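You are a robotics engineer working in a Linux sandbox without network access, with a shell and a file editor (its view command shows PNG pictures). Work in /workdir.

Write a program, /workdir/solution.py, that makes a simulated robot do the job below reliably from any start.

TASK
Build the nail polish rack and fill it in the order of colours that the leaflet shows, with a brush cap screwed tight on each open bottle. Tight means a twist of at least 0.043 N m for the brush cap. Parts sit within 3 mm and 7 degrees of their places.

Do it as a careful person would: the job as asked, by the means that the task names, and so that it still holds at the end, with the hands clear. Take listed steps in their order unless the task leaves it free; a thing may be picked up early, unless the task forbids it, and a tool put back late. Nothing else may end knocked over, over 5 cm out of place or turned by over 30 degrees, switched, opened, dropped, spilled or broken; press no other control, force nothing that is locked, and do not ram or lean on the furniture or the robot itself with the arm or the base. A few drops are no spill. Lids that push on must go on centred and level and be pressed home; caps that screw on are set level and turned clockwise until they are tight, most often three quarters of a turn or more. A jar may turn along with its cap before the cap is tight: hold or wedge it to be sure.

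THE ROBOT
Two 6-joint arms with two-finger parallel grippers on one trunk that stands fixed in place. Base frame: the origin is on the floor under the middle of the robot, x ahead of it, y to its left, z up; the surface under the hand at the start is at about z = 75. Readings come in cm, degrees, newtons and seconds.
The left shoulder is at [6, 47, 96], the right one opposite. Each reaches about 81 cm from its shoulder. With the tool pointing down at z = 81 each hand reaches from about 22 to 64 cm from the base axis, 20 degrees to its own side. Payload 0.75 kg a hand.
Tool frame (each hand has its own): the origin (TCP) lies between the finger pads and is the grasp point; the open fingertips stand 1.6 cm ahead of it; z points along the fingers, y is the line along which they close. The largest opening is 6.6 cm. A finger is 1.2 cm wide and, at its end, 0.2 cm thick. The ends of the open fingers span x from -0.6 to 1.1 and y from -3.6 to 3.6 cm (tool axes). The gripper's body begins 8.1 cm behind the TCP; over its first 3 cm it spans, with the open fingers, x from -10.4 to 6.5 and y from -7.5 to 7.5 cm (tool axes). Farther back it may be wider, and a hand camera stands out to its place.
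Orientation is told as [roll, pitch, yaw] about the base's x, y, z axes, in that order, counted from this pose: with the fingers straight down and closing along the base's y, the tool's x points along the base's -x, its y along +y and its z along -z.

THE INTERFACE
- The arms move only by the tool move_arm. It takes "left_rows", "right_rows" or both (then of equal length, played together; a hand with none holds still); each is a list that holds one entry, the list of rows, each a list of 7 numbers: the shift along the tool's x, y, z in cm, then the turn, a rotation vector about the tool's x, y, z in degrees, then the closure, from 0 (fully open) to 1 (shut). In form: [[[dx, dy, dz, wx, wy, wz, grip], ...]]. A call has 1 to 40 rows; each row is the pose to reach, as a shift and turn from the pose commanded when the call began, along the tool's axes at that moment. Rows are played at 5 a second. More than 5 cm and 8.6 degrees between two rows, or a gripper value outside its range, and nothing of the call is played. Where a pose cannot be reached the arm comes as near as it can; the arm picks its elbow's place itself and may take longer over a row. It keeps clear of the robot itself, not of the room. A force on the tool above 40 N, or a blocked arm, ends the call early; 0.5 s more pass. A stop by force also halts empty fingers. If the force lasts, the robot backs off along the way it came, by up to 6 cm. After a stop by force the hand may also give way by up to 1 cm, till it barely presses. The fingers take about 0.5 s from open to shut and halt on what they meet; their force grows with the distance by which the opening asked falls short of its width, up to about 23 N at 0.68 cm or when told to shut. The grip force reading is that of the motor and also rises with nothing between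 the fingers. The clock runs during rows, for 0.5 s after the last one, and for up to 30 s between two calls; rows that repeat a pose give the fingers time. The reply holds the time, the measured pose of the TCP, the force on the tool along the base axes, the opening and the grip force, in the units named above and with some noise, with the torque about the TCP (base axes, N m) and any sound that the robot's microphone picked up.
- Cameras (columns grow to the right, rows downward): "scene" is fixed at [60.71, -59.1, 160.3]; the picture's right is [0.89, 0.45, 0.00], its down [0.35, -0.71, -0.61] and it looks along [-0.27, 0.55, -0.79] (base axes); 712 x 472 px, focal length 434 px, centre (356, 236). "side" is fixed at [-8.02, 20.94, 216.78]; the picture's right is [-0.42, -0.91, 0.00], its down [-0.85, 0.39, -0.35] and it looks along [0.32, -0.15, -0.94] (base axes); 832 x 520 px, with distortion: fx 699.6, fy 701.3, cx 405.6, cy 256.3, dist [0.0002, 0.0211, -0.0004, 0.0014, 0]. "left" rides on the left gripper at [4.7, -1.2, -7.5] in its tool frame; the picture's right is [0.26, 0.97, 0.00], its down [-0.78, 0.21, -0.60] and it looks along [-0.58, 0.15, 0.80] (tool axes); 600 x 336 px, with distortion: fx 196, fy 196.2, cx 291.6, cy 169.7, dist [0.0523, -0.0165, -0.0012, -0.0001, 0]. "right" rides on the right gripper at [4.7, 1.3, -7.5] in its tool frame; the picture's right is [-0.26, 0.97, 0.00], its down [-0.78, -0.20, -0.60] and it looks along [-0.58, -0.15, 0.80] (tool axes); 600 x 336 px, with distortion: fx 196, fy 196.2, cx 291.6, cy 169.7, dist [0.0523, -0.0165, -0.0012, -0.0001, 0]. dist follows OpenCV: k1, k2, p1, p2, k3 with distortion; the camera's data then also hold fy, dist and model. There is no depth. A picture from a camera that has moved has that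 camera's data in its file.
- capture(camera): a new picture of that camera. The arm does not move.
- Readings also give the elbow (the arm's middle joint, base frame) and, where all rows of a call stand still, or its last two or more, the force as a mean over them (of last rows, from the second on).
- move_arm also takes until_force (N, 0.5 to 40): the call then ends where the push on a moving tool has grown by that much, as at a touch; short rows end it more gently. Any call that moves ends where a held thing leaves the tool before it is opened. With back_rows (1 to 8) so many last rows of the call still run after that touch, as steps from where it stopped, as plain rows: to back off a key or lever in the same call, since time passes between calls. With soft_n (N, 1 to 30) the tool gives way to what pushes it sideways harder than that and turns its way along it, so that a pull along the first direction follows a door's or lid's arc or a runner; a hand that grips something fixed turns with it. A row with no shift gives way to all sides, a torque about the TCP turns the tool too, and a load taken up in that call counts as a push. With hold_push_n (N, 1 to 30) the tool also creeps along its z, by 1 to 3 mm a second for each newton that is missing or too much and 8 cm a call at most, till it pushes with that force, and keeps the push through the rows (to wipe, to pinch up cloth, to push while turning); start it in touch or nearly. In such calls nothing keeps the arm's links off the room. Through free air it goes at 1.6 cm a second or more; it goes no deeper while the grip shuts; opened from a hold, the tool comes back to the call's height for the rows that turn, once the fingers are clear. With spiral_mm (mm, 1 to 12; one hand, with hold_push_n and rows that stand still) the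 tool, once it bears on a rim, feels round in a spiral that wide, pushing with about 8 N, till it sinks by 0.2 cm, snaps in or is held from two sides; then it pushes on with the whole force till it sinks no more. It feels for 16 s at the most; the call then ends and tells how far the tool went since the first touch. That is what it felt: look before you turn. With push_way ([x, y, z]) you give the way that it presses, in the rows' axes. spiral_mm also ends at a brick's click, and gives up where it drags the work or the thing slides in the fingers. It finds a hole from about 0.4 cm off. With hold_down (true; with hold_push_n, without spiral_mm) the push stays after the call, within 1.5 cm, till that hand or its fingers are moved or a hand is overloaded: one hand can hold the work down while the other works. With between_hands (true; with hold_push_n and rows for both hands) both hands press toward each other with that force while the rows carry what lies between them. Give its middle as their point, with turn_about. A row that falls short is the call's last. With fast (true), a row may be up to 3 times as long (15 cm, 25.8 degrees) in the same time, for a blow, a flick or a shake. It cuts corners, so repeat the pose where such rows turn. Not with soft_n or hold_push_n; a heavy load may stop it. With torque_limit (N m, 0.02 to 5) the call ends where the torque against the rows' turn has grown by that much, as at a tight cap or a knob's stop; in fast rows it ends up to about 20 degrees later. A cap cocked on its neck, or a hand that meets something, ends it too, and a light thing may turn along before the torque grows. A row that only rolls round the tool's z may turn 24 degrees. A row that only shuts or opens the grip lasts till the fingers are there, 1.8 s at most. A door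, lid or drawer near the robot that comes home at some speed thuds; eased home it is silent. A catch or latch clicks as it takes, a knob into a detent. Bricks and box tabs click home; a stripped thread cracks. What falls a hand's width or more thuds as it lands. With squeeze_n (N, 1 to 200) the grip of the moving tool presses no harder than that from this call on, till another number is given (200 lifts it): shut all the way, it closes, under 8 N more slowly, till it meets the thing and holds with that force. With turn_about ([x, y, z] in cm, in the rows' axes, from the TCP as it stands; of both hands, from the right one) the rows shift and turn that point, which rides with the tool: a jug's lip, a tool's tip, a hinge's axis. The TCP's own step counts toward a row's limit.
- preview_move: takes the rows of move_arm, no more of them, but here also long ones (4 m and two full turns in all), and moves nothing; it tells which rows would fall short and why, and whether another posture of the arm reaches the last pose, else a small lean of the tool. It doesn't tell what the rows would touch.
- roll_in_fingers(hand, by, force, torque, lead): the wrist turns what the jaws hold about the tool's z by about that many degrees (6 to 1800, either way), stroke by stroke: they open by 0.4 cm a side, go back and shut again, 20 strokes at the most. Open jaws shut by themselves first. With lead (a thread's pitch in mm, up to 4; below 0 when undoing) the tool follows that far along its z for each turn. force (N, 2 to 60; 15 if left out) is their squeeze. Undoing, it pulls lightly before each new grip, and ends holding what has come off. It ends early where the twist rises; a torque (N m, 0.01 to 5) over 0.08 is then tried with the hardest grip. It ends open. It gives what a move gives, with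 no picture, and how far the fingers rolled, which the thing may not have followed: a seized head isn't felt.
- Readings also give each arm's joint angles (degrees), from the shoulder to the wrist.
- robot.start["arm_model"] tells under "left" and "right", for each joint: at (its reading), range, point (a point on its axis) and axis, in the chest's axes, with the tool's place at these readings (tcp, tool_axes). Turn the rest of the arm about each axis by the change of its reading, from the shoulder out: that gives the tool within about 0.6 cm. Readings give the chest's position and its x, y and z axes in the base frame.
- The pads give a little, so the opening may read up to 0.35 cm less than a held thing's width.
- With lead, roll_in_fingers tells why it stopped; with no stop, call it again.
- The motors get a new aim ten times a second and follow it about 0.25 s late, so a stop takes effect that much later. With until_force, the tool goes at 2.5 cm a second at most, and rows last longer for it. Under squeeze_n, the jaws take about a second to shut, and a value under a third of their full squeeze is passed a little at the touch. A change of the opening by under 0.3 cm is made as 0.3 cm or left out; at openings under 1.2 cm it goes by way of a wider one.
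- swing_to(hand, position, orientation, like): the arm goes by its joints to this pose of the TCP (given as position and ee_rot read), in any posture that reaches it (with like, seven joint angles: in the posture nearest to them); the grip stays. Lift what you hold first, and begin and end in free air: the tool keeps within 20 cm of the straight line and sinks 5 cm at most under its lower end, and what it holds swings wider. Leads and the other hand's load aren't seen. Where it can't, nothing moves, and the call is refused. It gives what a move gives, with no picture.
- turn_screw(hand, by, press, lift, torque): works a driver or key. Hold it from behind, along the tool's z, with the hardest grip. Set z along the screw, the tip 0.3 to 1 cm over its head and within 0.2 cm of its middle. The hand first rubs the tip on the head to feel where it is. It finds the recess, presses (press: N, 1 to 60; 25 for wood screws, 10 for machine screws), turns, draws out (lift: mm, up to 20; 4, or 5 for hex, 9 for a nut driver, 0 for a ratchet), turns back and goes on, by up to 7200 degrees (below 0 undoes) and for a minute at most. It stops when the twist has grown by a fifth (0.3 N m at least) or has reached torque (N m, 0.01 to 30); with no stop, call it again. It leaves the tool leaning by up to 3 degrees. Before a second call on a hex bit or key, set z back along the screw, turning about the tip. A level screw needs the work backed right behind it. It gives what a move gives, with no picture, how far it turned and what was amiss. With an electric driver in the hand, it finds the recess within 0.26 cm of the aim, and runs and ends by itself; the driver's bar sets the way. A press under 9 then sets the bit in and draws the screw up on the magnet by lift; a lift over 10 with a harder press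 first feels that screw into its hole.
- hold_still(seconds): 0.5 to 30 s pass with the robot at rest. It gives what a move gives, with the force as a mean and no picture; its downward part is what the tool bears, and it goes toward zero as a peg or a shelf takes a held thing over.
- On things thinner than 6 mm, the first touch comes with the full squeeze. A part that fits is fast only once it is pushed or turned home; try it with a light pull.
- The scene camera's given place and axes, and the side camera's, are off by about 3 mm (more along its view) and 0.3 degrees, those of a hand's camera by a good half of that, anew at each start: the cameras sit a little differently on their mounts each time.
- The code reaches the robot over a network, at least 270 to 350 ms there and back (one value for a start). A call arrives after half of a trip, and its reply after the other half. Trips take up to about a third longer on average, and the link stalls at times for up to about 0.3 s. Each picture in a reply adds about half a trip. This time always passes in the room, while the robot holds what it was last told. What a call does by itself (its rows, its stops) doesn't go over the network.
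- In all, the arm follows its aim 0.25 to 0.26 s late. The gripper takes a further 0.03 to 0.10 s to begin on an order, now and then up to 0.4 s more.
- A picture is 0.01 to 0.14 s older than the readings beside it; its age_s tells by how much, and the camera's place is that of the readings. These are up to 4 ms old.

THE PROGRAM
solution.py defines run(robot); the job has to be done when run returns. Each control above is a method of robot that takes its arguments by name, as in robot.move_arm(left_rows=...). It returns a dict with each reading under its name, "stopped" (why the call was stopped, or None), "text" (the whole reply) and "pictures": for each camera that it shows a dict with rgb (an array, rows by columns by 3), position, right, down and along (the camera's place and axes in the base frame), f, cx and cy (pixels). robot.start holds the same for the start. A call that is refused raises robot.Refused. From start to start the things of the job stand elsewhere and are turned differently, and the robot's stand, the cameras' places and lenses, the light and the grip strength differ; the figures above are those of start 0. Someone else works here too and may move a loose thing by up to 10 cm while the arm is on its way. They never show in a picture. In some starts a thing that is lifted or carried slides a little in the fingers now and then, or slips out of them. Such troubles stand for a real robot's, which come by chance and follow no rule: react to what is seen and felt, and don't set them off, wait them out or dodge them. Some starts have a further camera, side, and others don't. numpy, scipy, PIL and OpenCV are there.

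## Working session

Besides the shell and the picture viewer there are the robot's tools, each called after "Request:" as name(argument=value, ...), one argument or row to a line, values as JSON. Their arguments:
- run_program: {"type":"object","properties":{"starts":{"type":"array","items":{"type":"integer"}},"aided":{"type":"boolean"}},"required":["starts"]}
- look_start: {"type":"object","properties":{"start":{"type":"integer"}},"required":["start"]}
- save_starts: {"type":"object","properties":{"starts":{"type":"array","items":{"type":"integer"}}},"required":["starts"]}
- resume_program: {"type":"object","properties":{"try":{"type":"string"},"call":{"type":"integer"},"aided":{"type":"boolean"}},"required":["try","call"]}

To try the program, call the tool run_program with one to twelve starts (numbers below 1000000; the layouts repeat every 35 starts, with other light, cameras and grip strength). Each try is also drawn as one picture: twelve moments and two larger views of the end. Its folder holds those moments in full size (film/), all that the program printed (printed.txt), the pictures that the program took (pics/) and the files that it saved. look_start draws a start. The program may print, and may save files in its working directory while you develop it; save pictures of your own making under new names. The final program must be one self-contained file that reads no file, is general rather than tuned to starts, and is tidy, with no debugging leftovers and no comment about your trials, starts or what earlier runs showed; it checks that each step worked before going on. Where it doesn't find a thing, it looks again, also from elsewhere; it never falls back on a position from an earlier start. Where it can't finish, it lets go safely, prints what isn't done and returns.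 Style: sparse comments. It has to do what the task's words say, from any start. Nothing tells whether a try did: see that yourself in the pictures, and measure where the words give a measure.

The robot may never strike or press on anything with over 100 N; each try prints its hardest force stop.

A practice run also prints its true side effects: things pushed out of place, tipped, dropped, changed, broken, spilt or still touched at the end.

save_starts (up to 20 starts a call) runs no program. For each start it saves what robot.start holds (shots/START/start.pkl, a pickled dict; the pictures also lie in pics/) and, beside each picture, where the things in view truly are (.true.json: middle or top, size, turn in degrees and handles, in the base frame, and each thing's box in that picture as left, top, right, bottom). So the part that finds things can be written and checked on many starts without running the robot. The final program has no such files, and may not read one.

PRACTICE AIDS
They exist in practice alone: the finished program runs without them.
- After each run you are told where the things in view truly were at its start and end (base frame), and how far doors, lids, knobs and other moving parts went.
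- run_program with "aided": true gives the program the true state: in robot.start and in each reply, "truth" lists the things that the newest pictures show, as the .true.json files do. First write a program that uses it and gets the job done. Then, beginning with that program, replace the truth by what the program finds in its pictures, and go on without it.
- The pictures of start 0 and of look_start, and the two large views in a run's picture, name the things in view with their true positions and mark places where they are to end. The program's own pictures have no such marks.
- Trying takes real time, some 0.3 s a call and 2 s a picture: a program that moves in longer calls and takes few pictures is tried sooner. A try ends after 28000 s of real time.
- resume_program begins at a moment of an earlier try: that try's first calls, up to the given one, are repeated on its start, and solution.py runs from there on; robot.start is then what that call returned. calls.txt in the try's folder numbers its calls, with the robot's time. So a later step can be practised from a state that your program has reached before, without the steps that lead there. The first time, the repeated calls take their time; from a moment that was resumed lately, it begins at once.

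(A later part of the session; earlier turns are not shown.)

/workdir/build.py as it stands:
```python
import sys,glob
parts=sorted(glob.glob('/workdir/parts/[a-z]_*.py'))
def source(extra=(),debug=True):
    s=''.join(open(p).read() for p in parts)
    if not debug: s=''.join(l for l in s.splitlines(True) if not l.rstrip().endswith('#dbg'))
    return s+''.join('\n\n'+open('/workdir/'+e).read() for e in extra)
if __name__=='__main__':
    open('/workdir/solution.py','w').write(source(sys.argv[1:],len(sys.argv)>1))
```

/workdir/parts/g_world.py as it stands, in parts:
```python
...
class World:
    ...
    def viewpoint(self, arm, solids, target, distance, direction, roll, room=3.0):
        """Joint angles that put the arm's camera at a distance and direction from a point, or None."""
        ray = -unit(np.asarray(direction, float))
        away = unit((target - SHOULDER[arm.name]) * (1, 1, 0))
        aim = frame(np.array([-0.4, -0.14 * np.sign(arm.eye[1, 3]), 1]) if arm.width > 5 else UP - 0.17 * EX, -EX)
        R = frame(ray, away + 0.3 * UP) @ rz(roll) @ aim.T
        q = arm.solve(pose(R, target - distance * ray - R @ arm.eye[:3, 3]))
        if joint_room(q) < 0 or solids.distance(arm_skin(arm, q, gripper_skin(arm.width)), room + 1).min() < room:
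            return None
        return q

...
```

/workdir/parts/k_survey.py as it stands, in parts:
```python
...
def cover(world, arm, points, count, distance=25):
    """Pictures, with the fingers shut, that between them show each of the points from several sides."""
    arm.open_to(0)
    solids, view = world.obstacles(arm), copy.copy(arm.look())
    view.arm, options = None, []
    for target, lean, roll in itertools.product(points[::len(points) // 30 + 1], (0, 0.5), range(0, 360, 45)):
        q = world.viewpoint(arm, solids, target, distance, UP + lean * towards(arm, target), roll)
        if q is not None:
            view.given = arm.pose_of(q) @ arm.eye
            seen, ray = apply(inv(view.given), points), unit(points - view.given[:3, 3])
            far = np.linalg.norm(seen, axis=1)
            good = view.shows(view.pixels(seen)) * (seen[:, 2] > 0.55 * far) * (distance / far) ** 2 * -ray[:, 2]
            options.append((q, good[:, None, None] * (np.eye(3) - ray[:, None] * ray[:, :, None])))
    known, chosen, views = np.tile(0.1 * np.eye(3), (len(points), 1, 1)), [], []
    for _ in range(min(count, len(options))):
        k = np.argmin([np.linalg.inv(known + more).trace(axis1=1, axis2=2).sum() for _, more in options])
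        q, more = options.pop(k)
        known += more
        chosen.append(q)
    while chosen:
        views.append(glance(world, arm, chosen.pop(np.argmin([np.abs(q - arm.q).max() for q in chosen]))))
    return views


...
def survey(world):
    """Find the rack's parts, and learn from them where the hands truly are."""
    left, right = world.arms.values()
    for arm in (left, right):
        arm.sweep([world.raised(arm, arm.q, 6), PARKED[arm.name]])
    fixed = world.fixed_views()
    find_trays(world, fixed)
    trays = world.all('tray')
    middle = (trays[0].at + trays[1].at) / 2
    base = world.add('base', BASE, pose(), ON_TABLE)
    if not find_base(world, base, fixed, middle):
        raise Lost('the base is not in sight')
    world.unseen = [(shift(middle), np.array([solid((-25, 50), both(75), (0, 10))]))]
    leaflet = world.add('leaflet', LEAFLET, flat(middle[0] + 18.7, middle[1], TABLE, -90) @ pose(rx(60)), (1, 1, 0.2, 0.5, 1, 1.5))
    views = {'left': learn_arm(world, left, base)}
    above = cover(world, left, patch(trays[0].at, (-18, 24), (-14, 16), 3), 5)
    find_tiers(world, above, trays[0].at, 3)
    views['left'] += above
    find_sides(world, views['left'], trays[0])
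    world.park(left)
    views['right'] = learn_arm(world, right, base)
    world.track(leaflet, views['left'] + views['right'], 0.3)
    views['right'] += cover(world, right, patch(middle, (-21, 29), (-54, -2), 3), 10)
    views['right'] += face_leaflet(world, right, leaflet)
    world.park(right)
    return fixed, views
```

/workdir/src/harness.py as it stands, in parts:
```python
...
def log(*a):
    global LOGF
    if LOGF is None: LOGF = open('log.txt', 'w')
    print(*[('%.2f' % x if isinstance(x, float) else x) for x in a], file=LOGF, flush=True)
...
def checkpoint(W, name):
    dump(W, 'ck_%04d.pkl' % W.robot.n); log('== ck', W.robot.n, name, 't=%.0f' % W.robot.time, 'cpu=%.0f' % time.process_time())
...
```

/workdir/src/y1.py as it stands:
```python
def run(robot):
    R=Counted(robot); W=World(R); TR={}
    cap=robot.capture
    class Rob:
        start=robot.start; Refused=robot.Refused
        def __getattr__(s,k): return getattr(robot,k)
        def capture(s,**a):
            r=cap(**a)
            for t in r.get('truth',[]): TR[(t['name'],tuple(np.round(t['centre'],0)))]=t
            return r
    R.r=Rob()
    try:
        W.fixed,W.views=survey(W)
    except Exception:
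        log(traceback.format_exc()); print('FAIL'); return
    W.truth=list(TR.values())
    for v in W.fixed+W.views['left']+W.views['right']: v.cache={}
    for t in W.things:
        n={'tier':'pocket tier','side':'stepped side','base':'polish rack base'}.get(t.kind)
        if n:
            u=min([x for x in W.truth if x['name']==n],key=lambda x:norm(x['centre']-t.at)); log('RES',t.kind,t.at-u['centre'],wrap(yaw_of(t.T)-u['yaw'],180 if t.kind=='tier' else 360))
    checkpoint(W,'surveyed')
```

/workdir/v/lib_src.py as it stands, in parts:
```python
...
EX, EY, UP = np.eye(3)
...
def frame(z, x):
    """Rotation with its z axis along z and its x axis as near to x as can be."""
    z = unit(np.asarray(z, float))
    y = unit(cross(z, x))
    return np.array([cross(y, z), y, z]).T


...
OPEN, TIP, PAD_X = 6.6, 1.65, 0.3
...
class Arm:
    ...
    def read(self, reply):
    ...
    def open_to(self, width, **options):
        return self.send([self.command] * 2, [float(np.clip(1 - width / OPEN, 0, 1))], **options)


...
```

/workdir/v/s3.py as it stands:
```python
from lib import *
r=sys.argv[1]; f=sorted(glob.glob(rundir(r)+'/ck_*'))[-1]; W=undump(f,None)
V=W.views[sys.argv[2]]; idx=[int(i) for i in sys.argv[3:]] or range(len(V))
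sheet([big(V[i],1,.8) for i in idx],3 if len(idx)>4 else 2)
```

Request:
run_program(
  starts=[3],
  aided=true,
)

```text
start 3: the program ran to its end; ended at 164 s after 67 calls; force stops 0; side effects: none; picture: runs/037_start3/film.png
truly, at the start (base frame, cm): polish rack base middle [45.5, -0.8, 75.7], turned -98.0 degrees; stepped side middle [36.3, 21.5, 80.1], turned -91.0 degrees; stepped side middle [51.5, 21.3, 80.1], turned -91.0 degrees; pocket tier middle [36.6, 37.0, 76.4], turned -94.0 degrees; pocket tier middle [43.6, 36.4, 76.4], turned -91.0 degrees; pocket tier middle [58.4, 36.9, 76.4], turned -21.0 degrees; polish bottle middle [35.0, -10.9, 76.3], turned 125.0 degrees; polish bottle middle [42.8, -21.3, 79.1], turned -7.0 degrees; polish bottle middle [33.1, -42.5, 79.1], turned -96.0 degrees; polish bottle middle [47.2, -34.6, 79.1], turned 31.0 degrees; polish bottle middle [71.7, -31.5, 77.4], turned 36.0 degrees; polish bottle middle [50.0, -25.1, 79.1], turned -157.0 degrees; polish bottle middle [53.7, -37.9, 78.0], turned 150.0 degrees; polish bottle middle [43.7, -43.2, 78.0], turned 62.0 degrees; polish bottle middle [63.0, -30.5, 76.3], turned -157.0 degrees; brush cap middle [60.8, -21.3, 75.9], turned -42.0 degrees
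truly, at the end (base frame, cm): polish rack base middle [45.5, -0.8, 75.7], turned -98.0 degrees; stepped side middle [36.3, 21.5, 80.1], turned -91.0 degrees; stepped side middle [51.5, 21.3, 80.1], turned -91.0 degrees; pocket tier middle [36.6, 37.0, 76.4], turned -94.0 degrees; pocket tier middle [43.6, 36.4, 76.4], turned -91.0 degrees; pocket tier middle [58.4, 36.9, 76.4], turned -21.0 degrees; polish bottle middle [35.0, -10.9, 76.3], turned 125.0 degrees; polish bottle middle [42.8, -21.3, 79.1], turned -7.0 degrees; polish bottle middle [33.1, -42.5, 79.1], turned -96.0 degrees; polish bottle middle [47.2, -34.6, 79.1], turned 31.0 degrees; polish bottle middle [71.7, -31.5, 77.4], turned 36.0 degrees; polish bottle middle [50.0, -25.1, 79.1], turned -157.0 degrees; polish bottle middle [53.7, -37.9, 78.0], turned 150.0 degrees; polish bottle middle [43.7, -43.2, 78.0], turned 62.0 degrees; polish bottle middle [63.0, -30.5, 76.3], turned -157.0 degrees; brush cap middle [60.8, -21.3, 75.9], turned -42.0 degrees
```

```bash
cd /workdir; ./lg 037 'RES|Err|ck|^tier|view| NO|leaflet|File' 110; ./py v/s3.py 037 right 5 6 7 8 9 10 11 12 13 14 15 16
```

```text
view left [36.58 9.62 105.05] [-47. 34. 58. -8. 84. 4.]
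view left [36.25 9.96 104.88] [-59. 28. 70. 20. 74. 45.]
view left [36.64 9.35 102.63] [-62. 17. 101. 47. 38. 83.]
view left [37.8 8.9 101. ] [-43. 16. 110. -62. 18. -75.]
view left [37.36 8.48 100.74] [-39. 28. 80. -32. 58. -38.]
view left [49.96 24.12 101.93] [-19. 28. 75. -10. 79. -87.]
view left [61.91 36.62 101.45] [-4. 47. 42. -9. 93. -90.]
view left [67.66 42.68 101.59] [-. 49. 38. -7. 87. -138.]
 tray b1.6 n68 s0.59 x1 NO
view left [21.86 29.44 98.83] [-32. -31. 158. -36. 27. -95.]
view left [17.74 42.74 99.09] [-36. -39. 151. 16. 52. 12.]
tier 1.07 [58.29 36.74 76.4 ]
tier .96 [43.49 36.34 76.4 ]
tier .91 [36.49 36.94 76.4 ]
view right [36.21 -11.63 104.8 ] [46. 29. 65. 8. 81. -5.]
view right [36.14 -11.91 104.68] [38. 20. 88. 31. 58. 40.]
view right [36.86 -11.39 102.62] [46. 11. 114. 50. 13. 87.]
view right [37.12 -10.84 101.09] [63. 20. 99. -50. 41. -80.]
view right [37.09 -10.99 100.61] [58. 33. 67. -20. 74. -43.]
 leaflet b11.9 n683 s0.87 x57 NO
view right [20.07 -35.46 98.78] [38. -24. 142. -4. 46. -1.]
view right [20.37 -35.44 99.14] [24. -27. 146. 12. 45. 19.]
view right [49.9 -43.82 101.67] [-2. 18. 90. 6. 73. 80.]
view right [47.32 -22.78 101.98] [28. 17. 93. 4. 64. 129.]
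view right [35.2 -4.58 101.36] [52. 24. 81. 4. 68. 129.]
view right [50.12 -10.64 101.7 ] [35. 51. 34. 5. 96. 86.]
view right [65.24 -49.59 102.29] [-5. 40. 54. 3. 79. 132.]
view right [58.97 -40.78 101.84] [15. 31. 70. -12. 73. -125.]
view right [56.15 -19.68 101.52] [37. 41. 53. -12. 80. -126.]
view right [38.91 -44.69 98.84] [11. -11. 144. -20. 11. -160.]
view right [54.43 -5.17 95.86] [43. 57. 33. -26. 71. 104.]
view right [50.93 -13.93 92.75] [40. 41. 67. -29. 37. 22.]
RES base [-.13 -.45 .06] .27
RES tier [-.1 -.3 .03] -.34
RES tier [-.12 -.31 .02] .37
RES tier [-.13 -.34 . ] -.38
RES side [-.12 -.37 -.05] .43
RES side [-.06 -.32 -.04] .35
== ck 67 surveyed t=164 cpu=6
```

View /workdir/v/a.png

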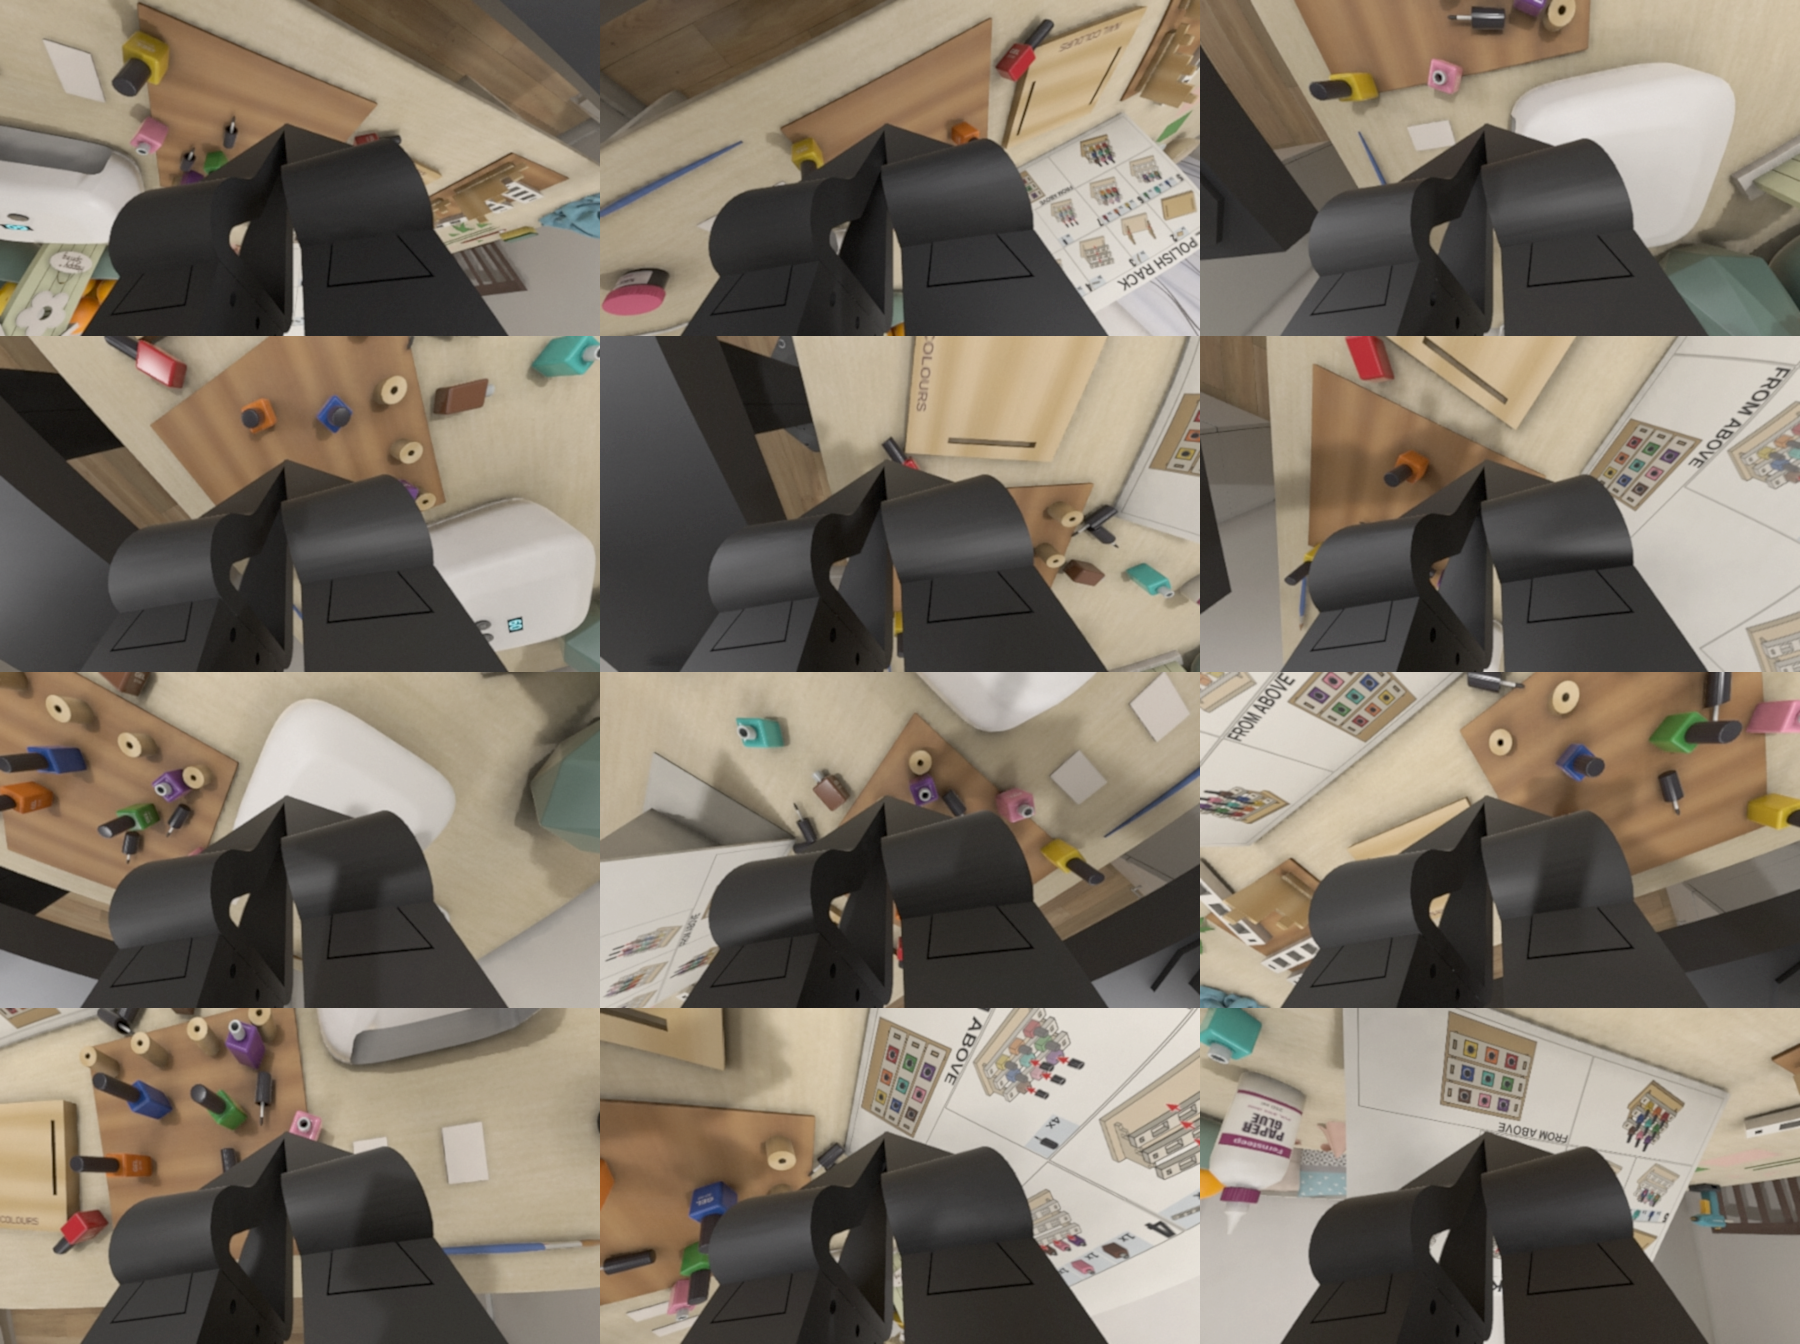

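```bash
cd /workdir; python3 - <<'E'
p='parts/g_world.py'; s=open(p).read()
s=s.replace("aim = frame(np.array([-0.4, -0.14 * np.sign(arm.eye[1, 3]), 1]) if arm.width > 5 else UP - 0.17 * EX, -EX)","aim = frame(np.array([-0.4, -0.14 * np.sign(arm.eye[1, 3]), 1]), -EX)")
open(p,'w').write(s)
p='parts/k_survey.py'; s=open(p).read()
s=s.replace('''    """Pictures, with the fingers shut, that between them show each of the points from several sides."""
    arm.open_to(0)
''','''    """Pictures that between them show each of the points from several sides."""
    arm.open_to(OPEN)
''').replace("(-54, -2), 3), 10)","(-54, -2), 3), 12)")
open(p,'w').write(s)
p='src/y1.py'; s=open(p).read()
s=s.replace("    checkpoint(W,'surveyed')","    import resource; log('rss',resource.getrusage(0).ru_maxrss//1024); checkpoint(W,'surveyed')")
open(p,'w').write(s)
E
python3 build.py src/harness.py src/y1.py
```

```text
(no output)
```

Request:
run_program(
  starts=[0,2,4,6,7,10,11,13,15,16,22,26],
  aided=true,
)

```text
start 0: the program ran to its end; ended at 179 s after 73 calls; force stops 0; side effects: none; picture: runs/038_start0/film.png
truly, at the start (base frame, cm): polish rack base middle [45.8, 4.4, 75.7], turned -94.0 degrees; stepped side middle [36.7, 26.3, 80.1], turned -89.0 degrees; stepped side middle [51.9, 26.5, 80.1], turned -89.0 degrees; pocket tier middle [32.2, 46.2, 76.4], turned -100.0 degrees; pocket tier middle [43.6, 41.4, 76.4], turned -89.0 degrees; pocket tier middle [61.9, 42.1, 76.3], turned 9.0 degrees; polish bottle middle [64.7, -28.7, 76.3], turned -128.0 degrees; polish bottle middle [32.4, -16.6, 79.1], turned -138.0 degrees; polish bottle middle [29.7, -27.0, 79.1], turned -17.0 degrees; polish bottle middle [48.7, -10.7, 79.1], turned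 122.0 degrees; polish bottle middle [39.3, -14.2, 78.0], turned 162.0 degrees; polish bottle middle [34.9, -34.3, 79.1], turned 93.0 degrees; polish bottle middle [42.3, -38.0, 78.0], turned 32.0 degrees; polish bottle middle [51.6, -26.6, 78.0], turned -70.0 degrees; polish bottle middle [44.8, -23.2, 78.0], turned -4.0 degrees; brush cap middle [57.3, -4.9, 75.9], turned 126.0 degrees
truly, at the end (base frame, cm): polish rack base middle [45.8, 4.4, 75.7], turned -94.0 degrees; stepped side middle [36.7, 26.3, 80.1], turned -89.0 degrees; stepped side middle [51.9, 26.5, 80.1], turned -89.0 degrees; pocket tier middle [32.2, 46.2, 76.4], turned -100.0 degrees; pocket tier middle [43.6, 41.4, 76.4], turned -89.0 degrees; pocket tier middle [61.9, 42.1, 76.3], turned 9.0 degrees; polish bottle middle [64.7, -28.7, 76.3], turned -128.0 degrees; polish bottle middle [32.4, -16.6, 79.1], turned -138.0 degrees; polish bottle middle [29.7, -27.0, 79.1], turned -17.0 degrees; polish bottle middle [48.7, -10.7, 79.1], turned 122.0 degrees; polish bottle middle [39.3, -14.2, 78.0], turned 162.0 degrees; polish bottle middle [34.9, -34.3, 79.1], turned 93.0 degrees; polish bottle middle [42.3, -38.0, 78.0], turned 32.0 degrees; polish bottle middle [51.6, -26.6, 78.0], turned -70.0 degrees; polish bottle middle [44.8, -23.2, 78.0], turned -4.0 degrees; brush cap middle [57.3, -4.9, 75.9], turned 126.0 degrees

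start 2: the program ran to its end; ended at 168 s after 70 calls; force stops 0; side effects: none; picture: runs/038_start2/film.png
truly, at the start (base frame, cm): polish rack base middle [45.3, -2.7, 75.7], turned -91.0 degrees; stepped side middle [33.1, 16.3, 80.1], turned -89.0 degrees; stepped side middle [48.2, 16.6, 80.1], turned -89.0 degrees; pocket tier middle [30.9, 31.3, 76.4], turned -89.0 degrees; pocket tier middle [39.9, 31.4, 76.4], turned -89.0 degrees; pocket tier middle [48.9, 31.6, 76.4], turned -89.0 degrees; polish bottle middle [58.2, -44.0, 76.3], turned 102.0 degrees; polish bottle middle [39.7, -29.0, 79.1], turned -119.0 degrees; polish bottle middle [30.4, -37.3, 79.1], turned 76.0 degrees; polish bottle middle [39.6, -46.8, 79.1], turned 139.0 degrees; polish bottle middle [24.8, -39.1, 78.0], turned 173.0 degrees; polish bottle middle [34.1, -32.6, 79.1], turned 24.0 degrees; polish bottle middle [25.2, -44.3, 78.0], turned -79.0 degrees; polish bottle middle [33.3, -47.5, 78.0], turned 32.0 degrees; polish bottle middle [43.8, -40.5, 78.0], turned 165.0 degrees; brush cap middle [55.0, -14.7, 75.9], turned -153.0 degrees
truly, at the end (base frame, cm): polish rack base middle [45.3, -2.7, 75.7], turned -91.0 degrees; stepped side middle [33.1, 16.3, 80.1], turned -89.0 degrees; stepped side middle [48.2, 16.6, 80.1], turned -89.0 degrees; pocket tier middle [30.9, 31.3, 76.4], turned -89.0 degrees; pocket tier middle [39.9, 31.4, 76.4], turned -89.0 degrees; pocket tier middle [48.9, 31.6, 76.4], turned -89.0 degrees; polish bottle middle [58.2, -44.0, 76.3], turned 102.0 degrees; polish bottle middle [39.7, -29.0, 79.1], turned -119.0 degrees; polish bottle middle [30.4, -37.3, 79.1], turned 76.0 degrees; polish bottle middle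 [39.6, -46.8, 79.1], turned 139.0 degrees; polish bottle middle [24.8, -39.1, 78.0], turned 173.0 degrees; polish bottle middle [34.1, -32.6, 79.1], turned 24.0 degrees; polish bottle middle [25.2, -44.3, 78.0], turned -79.0 degrees; polish bottle middle [33.3, -47.5, 78.0], turned 32.0 degrees; polish bottle middle [43.8, -40.5, 78.0], turned 165.0 degrees; brush cap middle [55.0, -14.7, 75.9], turned -153.0 degrees

start 4: the program ran to its end; ended at 164 s after 71 calls; force stops 0; side effects: none; picture: runs/038_start4/film.png
truly, at the start (base frame, cm): polish rack base middle [38.7, -10.8, 75.7], turned 96.0 degrees; stepped side middle [32.9, 9.1, 80.1], turned -87.0 degrees; stepped side middle [48.1, 9.8, 80.1], turned -87.0 degrees; pocket tier middle [26.4, 27.0, 76.4], turned 86.0 degrees; pocket tier middle [39.3, 24.4, 76.4], turned -87.0 degrees; pocket tier middle [53.4, 25.0, 76.4], turned 137.0 degrees; polish bottle middle [46.2, -49.6, 79.1], turned -119.0 degrees; polish bottle middle [32.9, -46.2, 79.1], turned -69.0 degrees; polish bottle middle [26.0, -20.5, 76.3], turned 76.0 degrees; polish bottle middle [24.6, -37.4, 79.1], turned 134.0 degrees; polish bottle middle [41.6, -35.1, 78.0], turned 85.0 degrees; polish bottle middle [30.3, -52.8, 79.1], turned -158.0 degrees; polish bottle middle [27.9, -45.6, 78.0], turned 11.0 degrees; polish bottle middle [38.6, -25.9, 78.0], turned -76.0 degrees; polish bottle middle [38.2, -45.4, 78.0], turned 82.0 degrees; brush cap middle [48.5, -31.3, 76.5], turned 93.0 degrees
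truly, at the end (base frame, cm): polish rack base middle [38.7, -10.8, 75.7], turned 96.0 degrees; stepped side middle [32.9, 9.1, 80.1], turned -87.0 degrees; stepped side middle [48.1, 9.8, 80.1], turned -87.0 degrees; pocket tier middle [26.4, 27.0, 76.4], turned 86.0 degrees; pocket tier middle [39.3, 24.4, 76.4], turned -87.0 degrees; pocket tier middle [53.4, 25.0, 76.4], turned 137.0 degrees; polish bottle middle [46.2, -49.6, 79.1], turned -119.0 degrees; polish bottle middle [32.9, -46.2, 79.1], turned -69.0 degrees; polish bottle middle [26.0, -20.5, 76.3], turned 76.0 degrees; polish bottle middle [24.6, -37.4, 79.1], turned 134.0 degrees; polish bottle middle [41.6, -35.1, 78.0], turned 85.0 degrees; polish bottle middle [30.3, -52.8, 79.1], turned -158.0 degrees; polish bottle middle [27.9, -45.6, 78.0], turned 11.0 degrees; polish bottle middle [38.6, -25.9, 78.0], turned -76.0 degrees; polish bottle middle [38.2, -45.4, 78.0], turned 82.0 degrees; brush cap middle [48.5, -31.3, 76.5], turned 93.0 degrees

start 6: the program ran to its end; ended at 159 s after 70 calls; force stops 0; side effects: none; picture: runs/038_start6/film.png
truly, at the start (base frame, cm): polish rack base middle [47.0, -2.4, 75.7], turned -97.0 degrees; stepped side middle [42.7, 14.3, 80.1], turned -88.0 degrees; stepped side middle [57.8, 14.8, 80.1], turned -88.0 degrees; pocket tier middle [38.1, 26.0, 76.4], turned 91.0 degrees; pocket tier middle [49.1, 32.9, 76.4], turned -72.0 degrees; pocket tier middle [67.6, 27.7, 76.3], turned 145.0 degrees; polish bottle middle [44.8, -40.1, 79.1], turned -146.0 degrees; polish bottle middle [57.7, -46.5, 79.1], turned 83.0 degrees; polish bottle middle [50.3, -40.6, 79.1], turned -165.0 degrees; polish bottle middle [43.3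, -47.8, 79.1], turned -118.0 degrees; polish bottle middle [50.7, -27.2, 78.0], turned -4.0 degrees; polish bottle middle [52.8, -35.9, 79.1], turned -160.0 degrees; polish bottle middle [43.7, -31.5, 78.0], turned -122.0 degrees; polish bottle middle [51.8, -20.9, 78.0], turned 34.0 degrees; polish bottle middle [33.6, -17.5, 76.3], turned 141.0 degrees; brush cap middle [62.5, -17.5, 75.9], turned 22.0 degrees
truly, at the end (base frame, cm): polish rack base middle [47.0, -2.4, 75.7], turned -97.0 degrees; stepped side middle [42.7, 14.3, 80.1], turned -88.0 degrees; stepped side middle [57.8, 14.8, 80.1], turned -88.0 degrees; pocket tier middle [38.1, 26.0, 76.4], turned 91.0 degrees; pocket tier middle [49.1, 32.9, 76.4], turned -72.0 degrees; pocket tier middle [67.6, 27.7, 76.3], turned 145.0 degrees; polish bottle middle [44.8, -40.1, 79.1], turned -146.0 degrees; polish bottle middle [57.7, -46.5, 79.1], turned 83.0 degrees; polish bottle middle [50.3, -40.6, 79.1], turned -165.0 degrees; polish bottle middle [43.3, -47.8, 79.1], turned -118.0 degrees; polish bottle middle [50.7, -27.2, 78.0], turned -4.0 degrees; polish bottle middle [52.8, -35.9, 79.1], turned -160.0 degrees; polish bottle middle [43.7, -31.5, 78.0], turned -122.0 degrees; polish bottle middle [51.8, -20.9, 78.0], turned 34.0 degrees; polish bottle middle [33.6, -17.5, 76.3], turned 141.0 degrees; brush cap middle [62.5, -17.5, 75.9], turned 22.0 degrees

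start 7: the program ran to its end; ended at 159 s after 71 calls; force stops 0; side effects: none; picture: runs/038_start7/film.png
truly, at the start (base frame, cm): polish rack base middle [40.2, -1.7, 75.7], turned -87.0 degrees; stepped side middle [31.6, 20.6, 80.1], turned -93.0 degrees; stepped side middle [46.8, 19.7, 80.1], turned -93.0 degrees; pocket tier middle [28.7, 37.2, 76.4], turned 84.0 degrees; pocket tier middle [39.5, 31.6, 76.4], turned 102.0 degrees; pocket tier middle [53.8, 36.3, 76.4], turned 128.0 degrees; polish bottle middle [38.9, -26.0, 79.1], turned 164.0 degrees; polish bottle middle [35.6, -19.4, 79.1], turned -154.0 degrees; polish bottle middle [26.9, -11.8, 76.3], turned -44.0 degrees; polish bottle middle [53.3, -42.0, 79.1], turned 121.0 degrees; polish bottle middle [44.1, -29.6, 78.0], turned -150.0 degrees; polish bottle middle [31.9, -31.5, 79.1], turned -90.0 degrees; polish bottle middle [26.9, -46.6, 76.3], turned -89.0 degrees; polish bottle middle [37.0, -46.2, 76.3], turned 105.0 degrees; polish bottle middle [26.7, -36.5, 78.0], turned -158.0 degrees; brush cap middle [55.8, -2.8, 76.0], turned 167.0 degrees
truly, at the end (base frame, cm): polish rack base middle [40.2, -1.7, 75.7], turned -87.0 degrees; stepped side middle [31.6, 20.6, 80.1], turned -93.0 degrees; stepped side middle [46.8, 19.7, 80.1], turned -93.0 degrees; pocket tier middle [28.7, 37.2, 76.4], turned 84.0 degrees; pocket tier middle [39.5, 31.6, 76.4], turned 102.0 degrees; pocket tier middle [53.8, 36.3, 76.4], turned 128.0 degrees; polish bottle middle [38.9, -26.0, 79.1], turned 164.0 degrees; polish bottle middle [35.6, -19.4, 79.1], turned -154.0 degrees; polish bottle middle [26.9, -11.8, 76.3], turned -44.0 degrees; polish bottle middle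 [53.3, -42.0, 79.1], turned 121.0 degrees; polish bottle middle [44.1, -29.6, 78.0], turned -150.0 degrees; polish bottle middle [31.9, -31.5, 79.1], turned -90.0 degrees; polish bottle middle [26.9, -46.6, 76.3], turned -89.0 degrees; polish bottle middle [37.0, -46.2, 76.3], turned 105.0 degrees; polish bottle middle [26.7, -36.5, 78.0], turned -158.0 degrees; brush cap middle [55.8, -2.8, 76.0], turned 167.0 degrees

start 10: the program ran to its end; ended at 165 s after 71 calls; force stops 0; side effects: none; picture: runs/038_start10/film.png
truly, at the start (base frame, cm): polish rack base middle [40.1, -8.3, 75.7], turned -91.0 degrees; stepped side middle [33.6, 15.1, 80.1], turned -88.0 degrees; stepped side middle [48.8, 15.5, 80.1], turned -88.0 degrees; pocket tier middle [31.3, 30.1, 76.4], turned -88.0 degrees; pocket tier middle [40.3, 30.3, 76.4], turned -88.0 degrees; pocket tier middle [54.3, 33.7, 76.4], turned 142.0 degrees; polish bottle middle [25.5, -15.7, 76.3], turned 83.0 degrees; polish bottle middle [43.7, -22.5, 79.1], turned -52.0 degrees; polish bottle middle [31.8, -33.3, 79.1], turned -31.0 degrees; polish bottle middle [25.3, -42.2, 79.1], turned -140.0 degrees; polish bottle middle [25.4, -31.6, 78.0], turned 75.0 degrees; polish bottle middle [39.0, -32.7, 79.1], turned -162.0 degrees; polish bottle middle [20.4, -50.5, 76.3], turned -91.0 degrees; polish bottle middle [30.5, -40.4, 78.0], turned 70.0 degrees; polish bottle middle [34.6, -23.0, 78.0], turned -111.0 degrees; brush cap middle [52.9, -9.2, 75.9], turned -173.0 degrees
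truly, at the end (base frame, cm): polish rack base middle [40.1, -8.3, 75.7], turned -91.0 degrees; stepped side middle [33.6, 15.1, 80.1], turned -88.0 degrees; stepped side middle [48.8, 15.5, 80.1], turned -88.0 degrees; pocket tier middle [31.3, 30.1, 76.4], turned -88.0 degrees; pocket tier middle [40.3, 30.3, 76.4], turned -88.0 degrees; pocket tier middle [54.3, 33.7, 76.4], turned 142.0 degrees; polish bottle middle [25.5, -15.7, 76.3], turned 83.0 degrees; polish bottle middle [43.7, -22.5, 79.1], turned -52.0 degrees; polish bottle middle [31.8, -33.3, 79.1], turned -31.0 degrees; polish bottle middle [25.3, -42.2, 79.1], turned -140.0 degrees; polish bottle middle [25.4, -31.6, 78.0], turned 75.0 degrees; polish bottle middle [39.0, -32.7, 79.1], turned -162.0 degrees; polish bottle middle [20.4, -50.5, 76.3], turned -91.0 degrees; polish bottle middle [30.5, -40.4, 78.0], turned 70.0 degrees; polish bottle middle [34.6, -23.0, 78.0], turned -111.0 degrees; brush cap middle [52.9, -9.2, 75.9], turned -173.0 degrees

start 11: the program ran to its end; ended at 155 s after 69 calls; force stops 0; side effects: none; picture: runs/038_start11/film.png
truly, at the start (base frame, cm): polish rack base middle [48.7, 9.6, 75.7], turned 179.0 degrees; stepped side middle [41.4, 30.4, 80.1], turned -92.0 degrees; stepped side middle [56.6, 30.0, 80.1], turned -92.0 degrees; pocket tier middle [41.1, 52.7, 76.4], turned -111.0 degrees; pocket tier middle [52.0, 45.2, 76.4], turned 91.0 degrees; pocket tier middle [57.9, 45.0, 76.4], turned -92.0 degrees; polish bottle middle [50.7, -8.4, 79.1], turned -107.0 degrees; polish bottle middle [61.2, -19.9, 79.1], turned 80.0 degrees; polish bottle middle [64.4, -26.5, 79.1], turned 32.0 degrees; polish bottle middle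 [54.6, -31.2, 79.1], turned -171.0 degrees; polish bottle middle [31.3, -14.7, 76.3], turned 97.0 degrees; polish bottle middle [49.6, -32.9, 79.1], turned -51.0 degrees; polish bottle middle [38.6, -14.1, 78.0], turned 62.0 degrees; polish bottle middle [47.7, -24.8, 78.0], turned -54.0 degrees; polish bottle middle [68.4, -32.2, 76.3], turned -45.0 degrees; brush cap middle [63.1, 3.2, 75.9], turned -99.0 degrees
truly, at the end (base frame, cm): polish rack base middle [48.7, 9.6, 75.7], turned 179.0 degrees; stepped side middle [41.4, 30.4, 80.1], turned -92.0 degrees; stepped side middle [56.6, 30.0, 80.1], turned -92.0 degrees; pocket tier middle [41.1, 52.7, 76.4], turned -111.0 degrees; pocket tier middle [52.0, 45.2, 76.4], turned 91.0 degrees; pocket tier middle [57.9, 45.0, 76.4], turned -92.0 degrees; polish bottle middle [50.7, -8.4, 79.1], turned -107.0 degrees; polish bottle middle [61.2, -19.9, 79.1], turned 80.0 degrees; polish bottle middle [64.4, -26.5, 79.1], turned 32.0 degrees; polish bottle middle [54.6, -31.2, 79.1], turned -171.0 degrees; polish bottle middle [31.3, -14.7, 76.3], turned 97.0 degrees; polish bottle middle [49.6, -32.9, 79.1], turned -51.0 degrees; polish bottle middle [38.6, -14.1, 78.0], turned 62.0 degrees; polish bottle middle [47.7, -24.8, 78.0], turned -54.0 degrees; polish bottle middle [68.4, -32.2, 76.3], turned -45.0 degrees; brush cap middle [63.1, 3.2, 75.9], turned -99.0 degrees

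start 13: the program ran to its end; ended at 151 s after 70 calls; force stops 0; side effects: none; picture: runs/038_start13/film.png
truly, at the start (base frame, cm): polish rack base middle [53.2, 6.1, 75.7], turned -109.0 degrees; stepped side middle [41.9, 24.5, 80.1], turned -90.0 degrees; stepped side middle [57.1, 24.5, 80.1], turned -90.0 degrees; pocket tier middle [40.0, 39.5, 76.4], turned -90.0 degrees; pocket tier middle [49.0, 39.5, 76.4], turned -90.0 degrees; pocket tier middle [63.1, 40.9, 76.4], turned -121.0 degrees; polish bottle middle [47.8, -29.8, 79.1], turned -61.0 degrees; polish bottle middle [51.4, -10.8, 79.1], turned 74.0 degrees; polish bottle middle [36.7, -28.8, 79.1], turned 8.0 degrees; polish bottle middle [53.3, -43.1, 76.3], turned -153.0 degrees; polish bottle middle [36.2, -14.4, 78.0], turned 122.0 degrees; polish bottle middle [54.2, -24.4, 79.1], turned -111.0 degrees; polish bottle middle [59.3, -37.0, 78.0], turned -95.0 degrees; polish bottle middle [63.5, -26.4, 78.0], turned 4.0 degrees; polish bottle middle [57.5, -29.6, 78.0], turned -18.0 degrees; brush cap middle [58.2, -10.6, 76.5], turned -139.0 degrees
truly, at the end (base frame, cm): polish rack base middle [53.2, 6.1, 75.7], turned -109.0 degrees; stepped side middle [41.9, 24.5, 80.1], turned -90.0 degrees; stepped side middle [57.1, 24.5, 80.1], turned -90.0 degrees; pocket tier middle [40.0, 39.5, 76.4], turned -90.0 degrees; pocket tier middle [49.0, 39.5, 76.4], turned -90.0 degrees; pocket tier middle [63.1, 40.9, 76.4], turned -121.0 degrees; polish bottle middle [47.8, -29.8, 79.1], turned -61.0 degrees; polish bottle middle [51.4, -10.8, 79.1], turned 74.0 degrees; polish bottle middle [36.7, -28.8, 79.1], turned 8.0 degrees; polish bottle middle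 [53.3, -43.1, 76.3], turned -153.0 degrees; polish bottle middle [36.2, -14.4, 78.0], turned 122.0 degrees; polish bottle middle [54.2, -24.4, 79.1], turned -111.0 degrees; polish bottle middle [59.3, -37.0, 78.0], turned -95.0 degrees; polish bottle middle [63.5, -26.4, 78.0], turned 4.0 degrees; polish bottle middle [57.5, -29.6, 78.0], turned -18.0 degrees; brush cap middle [58.2, -10.6, 76.5], turned -139.0 degrees

start 15: the program ran to its end; ended at 145 s after 70 calls; force stops 0; side effects: none; picture: runs/038_start15/film.png
truly, at the start (base frame, cm): polish rack base middle [44.2, 8.2, 75.7], turned -83.0 degrees; stepped side middle [36.9, 24.5, 80.1], turned -90.0 degrees; stepped side middle [52.1, 24.5, 80.1], turned -90.0 degrees; pocket tier middle [35.0, 39.5, 76.4], turned -90.0 degrees; pocket tier middle [43.6, 35.7, 76.4], turned -96.0 degrees; pocket tier middle [59.8, 39.6, 76.4], turned -177.0 degrees; polish bottle middle [38.3, -27.8, 79.1], turned 104.0 degrees; polish bottle middle [37.4, -11.5, 79.1], turned 35.0 degrees; polish bottle middle [37.0, -22.1, 79.1], turned -146.0 degrees; polish bottle middle [33.8, -31.4, 79.1], turned 12.0 degrees; polish bottle middle [29.7, -9.4, 77.8], turned -138.0 degrees; polish bottle middle [35.5, -37.8, 79.1], turned 176.0 degrees; polish bottle middle [43.3, -33.3, 78.0], turned 45.0 degrees; polish bottle middle [49.9, -33.9, 78.0], turned -76.0 degrees; polish bottle middle [42.9, -16.8, 78.0], turned -16.0 degrees; brush cap middle [60.5, 2.7, 75.9], turned 139.0 degrees
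truly, at the end (base frame, cm): polish rack base middle [44.2, 8.2, 75.7], turned -83.0 degrees; stepped side middle [36.9, 24.5, 80.1], turned -90.0 degrees; stepped side middle [52.1, 24.5, 80.1], turned -90.0 degrees; pocket tier middle [35.0, 39.5, 76.4], turned -90.0 degrees; pocket tier middle [43.6, 35.7, 76.4], turned -96.0 degrees; pocket tier middle [59.8, 39.6, 76.4], turned -177.0 degrees; polish bottle middle [38.3, -27.8, 79.1], turned 104.0 degrees; polish bottle middle [37.4, -11.5, 79.1], turned 35.0 degrees; polish bottle middle [37.0, -22.1, 79.1], turned -146.0 degrees; polish bottle middle [33.8, -31.4, 79.1], turned 12.0 degrees; polish bottle middle [29.7, -9.4, 77.8], turned -138.0 degrees; polish bottle middle [35.5, -37.8, 79.1], turned 176.0 degrees; polish bottle middle [43.3, -33.3, 78.0], turned 45.0 degrees; polish bottle middle [49.9, -33.9, 78.0], turned -76.0 degrees; polish bottle middle [42.9, -16.8, 78.0], turned -16.0 degrees; brush cap middle [60.5, 2.7, 75.9], turned 139.0 degrees

start 16: the program ran to its end; ended at 159 s after 71 calls; force stops 0; side effects: none; picture: runs/038_start16/film.png
truly, at the start (base frame, cm): polish rack base middle [50.0, 2.4, 75.7], turned -88.0 degrees; stepped side middle [42.0, 18.9, 80.1], turned -86.0 degrees; stepped side middle [57.1, 20.0, 80.1], turned -86.0 degrees; pocket tier middle [38.1, 39.9, 76.4], turned -114.0 degrees; pocket tier middle [48.9, 36.3, 76.4], turned 94.0 degrees; pocket tier middle [64.4, 34.7, 76.4], turned -4.0 degrees; polish bottle middle [45.5, -29.1, 79.1], turned -104.0 degrees; polish bottle middle [53.7, -31.9, 79.1], turned 147.0 degrees; polish bottle middle [70.1, -27.3, 76.3], turned -109.0 degrees; polish bottle middle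 [40.0, -33.3, 79.1], turned -105.0 degrees; polish bottle middle [47.8, -38.0, 78.0], turned 148.0 degrees; polish bottle middle [35.6, -14.9, 79.1], turned -32.0 degrees; polish bottle middle [38.8, -40.8, 78.0], turned 4.0 degrees; polish bottle middle [54.1, -38.0, 78.0], turned 145.0 degrees; polish bottle middle [43.0, -44.6, 77.4], turned 10.0 degrees; brush cap middle [64.4, -10.4, 75.9], turned -39.0 degrees
truly, at the end (base frame, cm): polish rack base middle [50.0, 2.4, 75.7], turned -88.0 degrees; stepped side middle [42.0, 18.9, 80.1], turned -86.0 degrees; stepped side middle [57.1, 20.0, 80.1], turned -86.0 degrees; pocket tier middle [38.1, 39.9, 76.4], turned -114.0 degrees; pocket tier middle [48.9, 36.3, 76.4], turned 94.0 degrees; pocket tier middle [64.4, 34.7, 76.4], turned -4.0 degrees; polish bottle middle [45.5, -29.1, 79.1], turned -104.0 degrees; polish bottle middle [53.7, -31.9, 79.1], turned 147.0 degrees; polish bottle middle [70.1, -27.3, 76.3], turned -109.0 degrees; polish bottle middle [40.0, -33.3, 79.1], turned -105.0 degrees; polish bottle middle [47.8, -38.0, 78.0], turned 148.0 degrees; polish bottle middle [35.6, -14.9, 79.1], turned -32.0 degrees; polish bottle middle [38.8, -40.8, 78.0], turned 4.0 degrees; polish bottle middle [54.1, -38.0, 78.0], turned 145.0 degrees; polish bottle middle [43.0, -44.6, 77.4], turned 10.0 degrees; brush cap middle [64.4, -10.4, 75.9], turned -39.0 degrees

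start 22: the program ran to its end; ended at 155 s after 71 calls; force stops 0; side effects: none; picture: runs/038_start22/film.png
truly, at the start (base frame, cm): polish rack base middle [44.6, -1.2, 75.7], turned -4.0 degrees; stepped side middle [31.9, 19.5, 80.1], turned -90.0 degrees; stepped side middle [47.1, 19.5, 80.1], turned -90.0 degrees; pocket tier middle [28.7, 41.7, 76.4], turned 112.0 degrees; pocket tier middle [39.0, 34.5, 76.4], turned -90.0 degrees; pocket tier middle [58.9, 30.4, 76.2], turned -148.0 degrees; polish bottle middle [41.1, -12.5, 76.3], turned -123.0 degrees; polish bottle middle [28.2, -35.8, 79.1], turned -2.0 degrees; polish bottle middle [31.5, -26.3, 79.1], turned -105.0 degrees; polish bottle middle [59.1, -29.0, 76.3], turned -89.0 degrees; polish bottle middle [45.5, -37.5, 78.0], turned -81.0 degrees; polish bottle middle [35.2, -34.0, 79.1], turned -7.0 degrees; polish bottle middle [32.6, -44.4, 77.8], turned 128.0 degrees; polish bottle middle [25.1, -30.6, 78.0], turned 20.0 degrees; polish bottle middle [37.7, -13.7, 77.6], turned 163.0 degrees; brush cap middle [50.8, -15.8, 76.5], turned 53.0 degrees
truly, at the end (base frame, cm): polish rack base middle [44.6, -1.2, 75.7], turned -4.0 degrees; stepped side middle [31.9, 19.5, 80.1], turned -90.0 degrees; stepped side middle [47.1, 19.5, 80.1], turned -90.0 degrees; pocket tier middle [28.7, 41.7, 76.4], turned 112.0 degrees; pocket tier middle [39.0, 34.5, 76.4], turned -90.0 degrees; pocket tier middle [58.9, 30.4, 76.2], turned -148.0 degrees; polish bottle middle [41.1, -12.5, 76.3], turned -123.0 degrees; polish bottle middle [28.2, -35.8, 79.1], turned -2.0 degrees; polish bottle middle [31.5, -26.3, 79.1], turned -105.0 degrees; polish bottle middle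 [59.1, -29.0, 76.3], turned -89.0 degrees; polish bottle middle [45.5, -37.5, 78.0], turned -81.0 degrees; polish bottle middle [35.2, -34.0, 79.1], turned -7.0 degrees; polish bottle middle [32.6, -44.4, 77.8], turned 128.0 degrees; polish bottle middle [25.1, -30.6, 78.0], turned 20.0 degrees; polish bottle middle [37.7, -13.7, 77.6], turned 163.0 degrees; brush cap middle [50.8, -15.8, 76.5], turned 53.0 degrees

start 26: the program ran to its end; ended at 161 s after 70 calls; force stops 0; side effects: none; picture: runs/038_start26/film.png
truly, at the start (base frame, cm): polish rack base middle [47.9, -9.2, 75.7], turned -101.0 degrees; stepped side middle [41.4, 9.7, 80.1], turned -89.0 degrees; stepped side middle [56.6, 10.1, 80.1], turned -89.0 degrees; pocket tier middle [39.1, 24.6, 76.4], turned -89.0 degrees; pocket tier middle [50.3, 25.0, 76.4], turned 83.0 degrees; pocket tier middle [65.6, 26.5, 76.3], turned 51.0 degrees; polish bottle middle [54.9, -35.1, 79.1], turned 1.0 degrees; polish bottle middle [42.2, -21.6, 76.8], turned -98.0 degrees; polish bottle middle [49.9, -35.4, 79.1], turned 94.0 degrees; polish bottle middle [46.6, -52.6, 79.1], turned 29.0 degrees; polish bottle middle [50.6, -40.5, 78.0], turned -168.0 degrees; polish bottle middle [45.4, -21.3, 77.5], turned -143.0 degrees; polish bottle middle [39.3, -44.4, 78.0], turned -171.0 degrees; polish bottle middle [63.2, -40.8, 78.0], turned -100.0 degrees; polish bottle middle [58.2, -49.8, 78.0], turned 109.0 degrees; brush cap middle [64.7, -15.1, 75.9], turned -31.0 degrees
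truly, at the end (base frame, cm): polish rack base middle [47.9, -9.2, 75.7], turned -101.0 degrees; stepped side middle [41.4, 9.7, 80.1], turned -89.0 degrees; stepped side middle [56.6, 10.1, 80.1], turned -89.0 degrees; pocket tier middle [39.1, 24.6, 76.4], turned -89.0 degrees; pocket tier middle [50.3, 25.0, 76.4], turned 83.0 degrees; pocket tier middle [65.6, 26.5, 76.3], turned 51.0 degrees; polish bottle middle [54.9, -35.1, 79.1], turned 1.0 degrees; polish bottle middle [42.2, -21.6, 76.8], turned -98.0 degrees; polish bottle middle [49.9, -35.4, 79.1], turned 94.0 degrees; polish bottle middle [46.6, -52.6, 79.1], turned 29.0 degrees; polish bottle middle [50.6, -40.5, 78.0], turned -168.0 degrees; polish bottle middle [45.4, -21.3, 77.5], turned -143.0 degrees; polish bottle middle [39.3, -44.4, 78.0], turned -171.0 degrees; polish bottle middle [63.2, -40.8, 78.0], turned -100.0 degrees; polish bottle middle [58.2, -49.8, 78.0], turned 109.0 degrees; brush cap middle [64.7, -15.1, 75.9], turned -31.0 degrees
```

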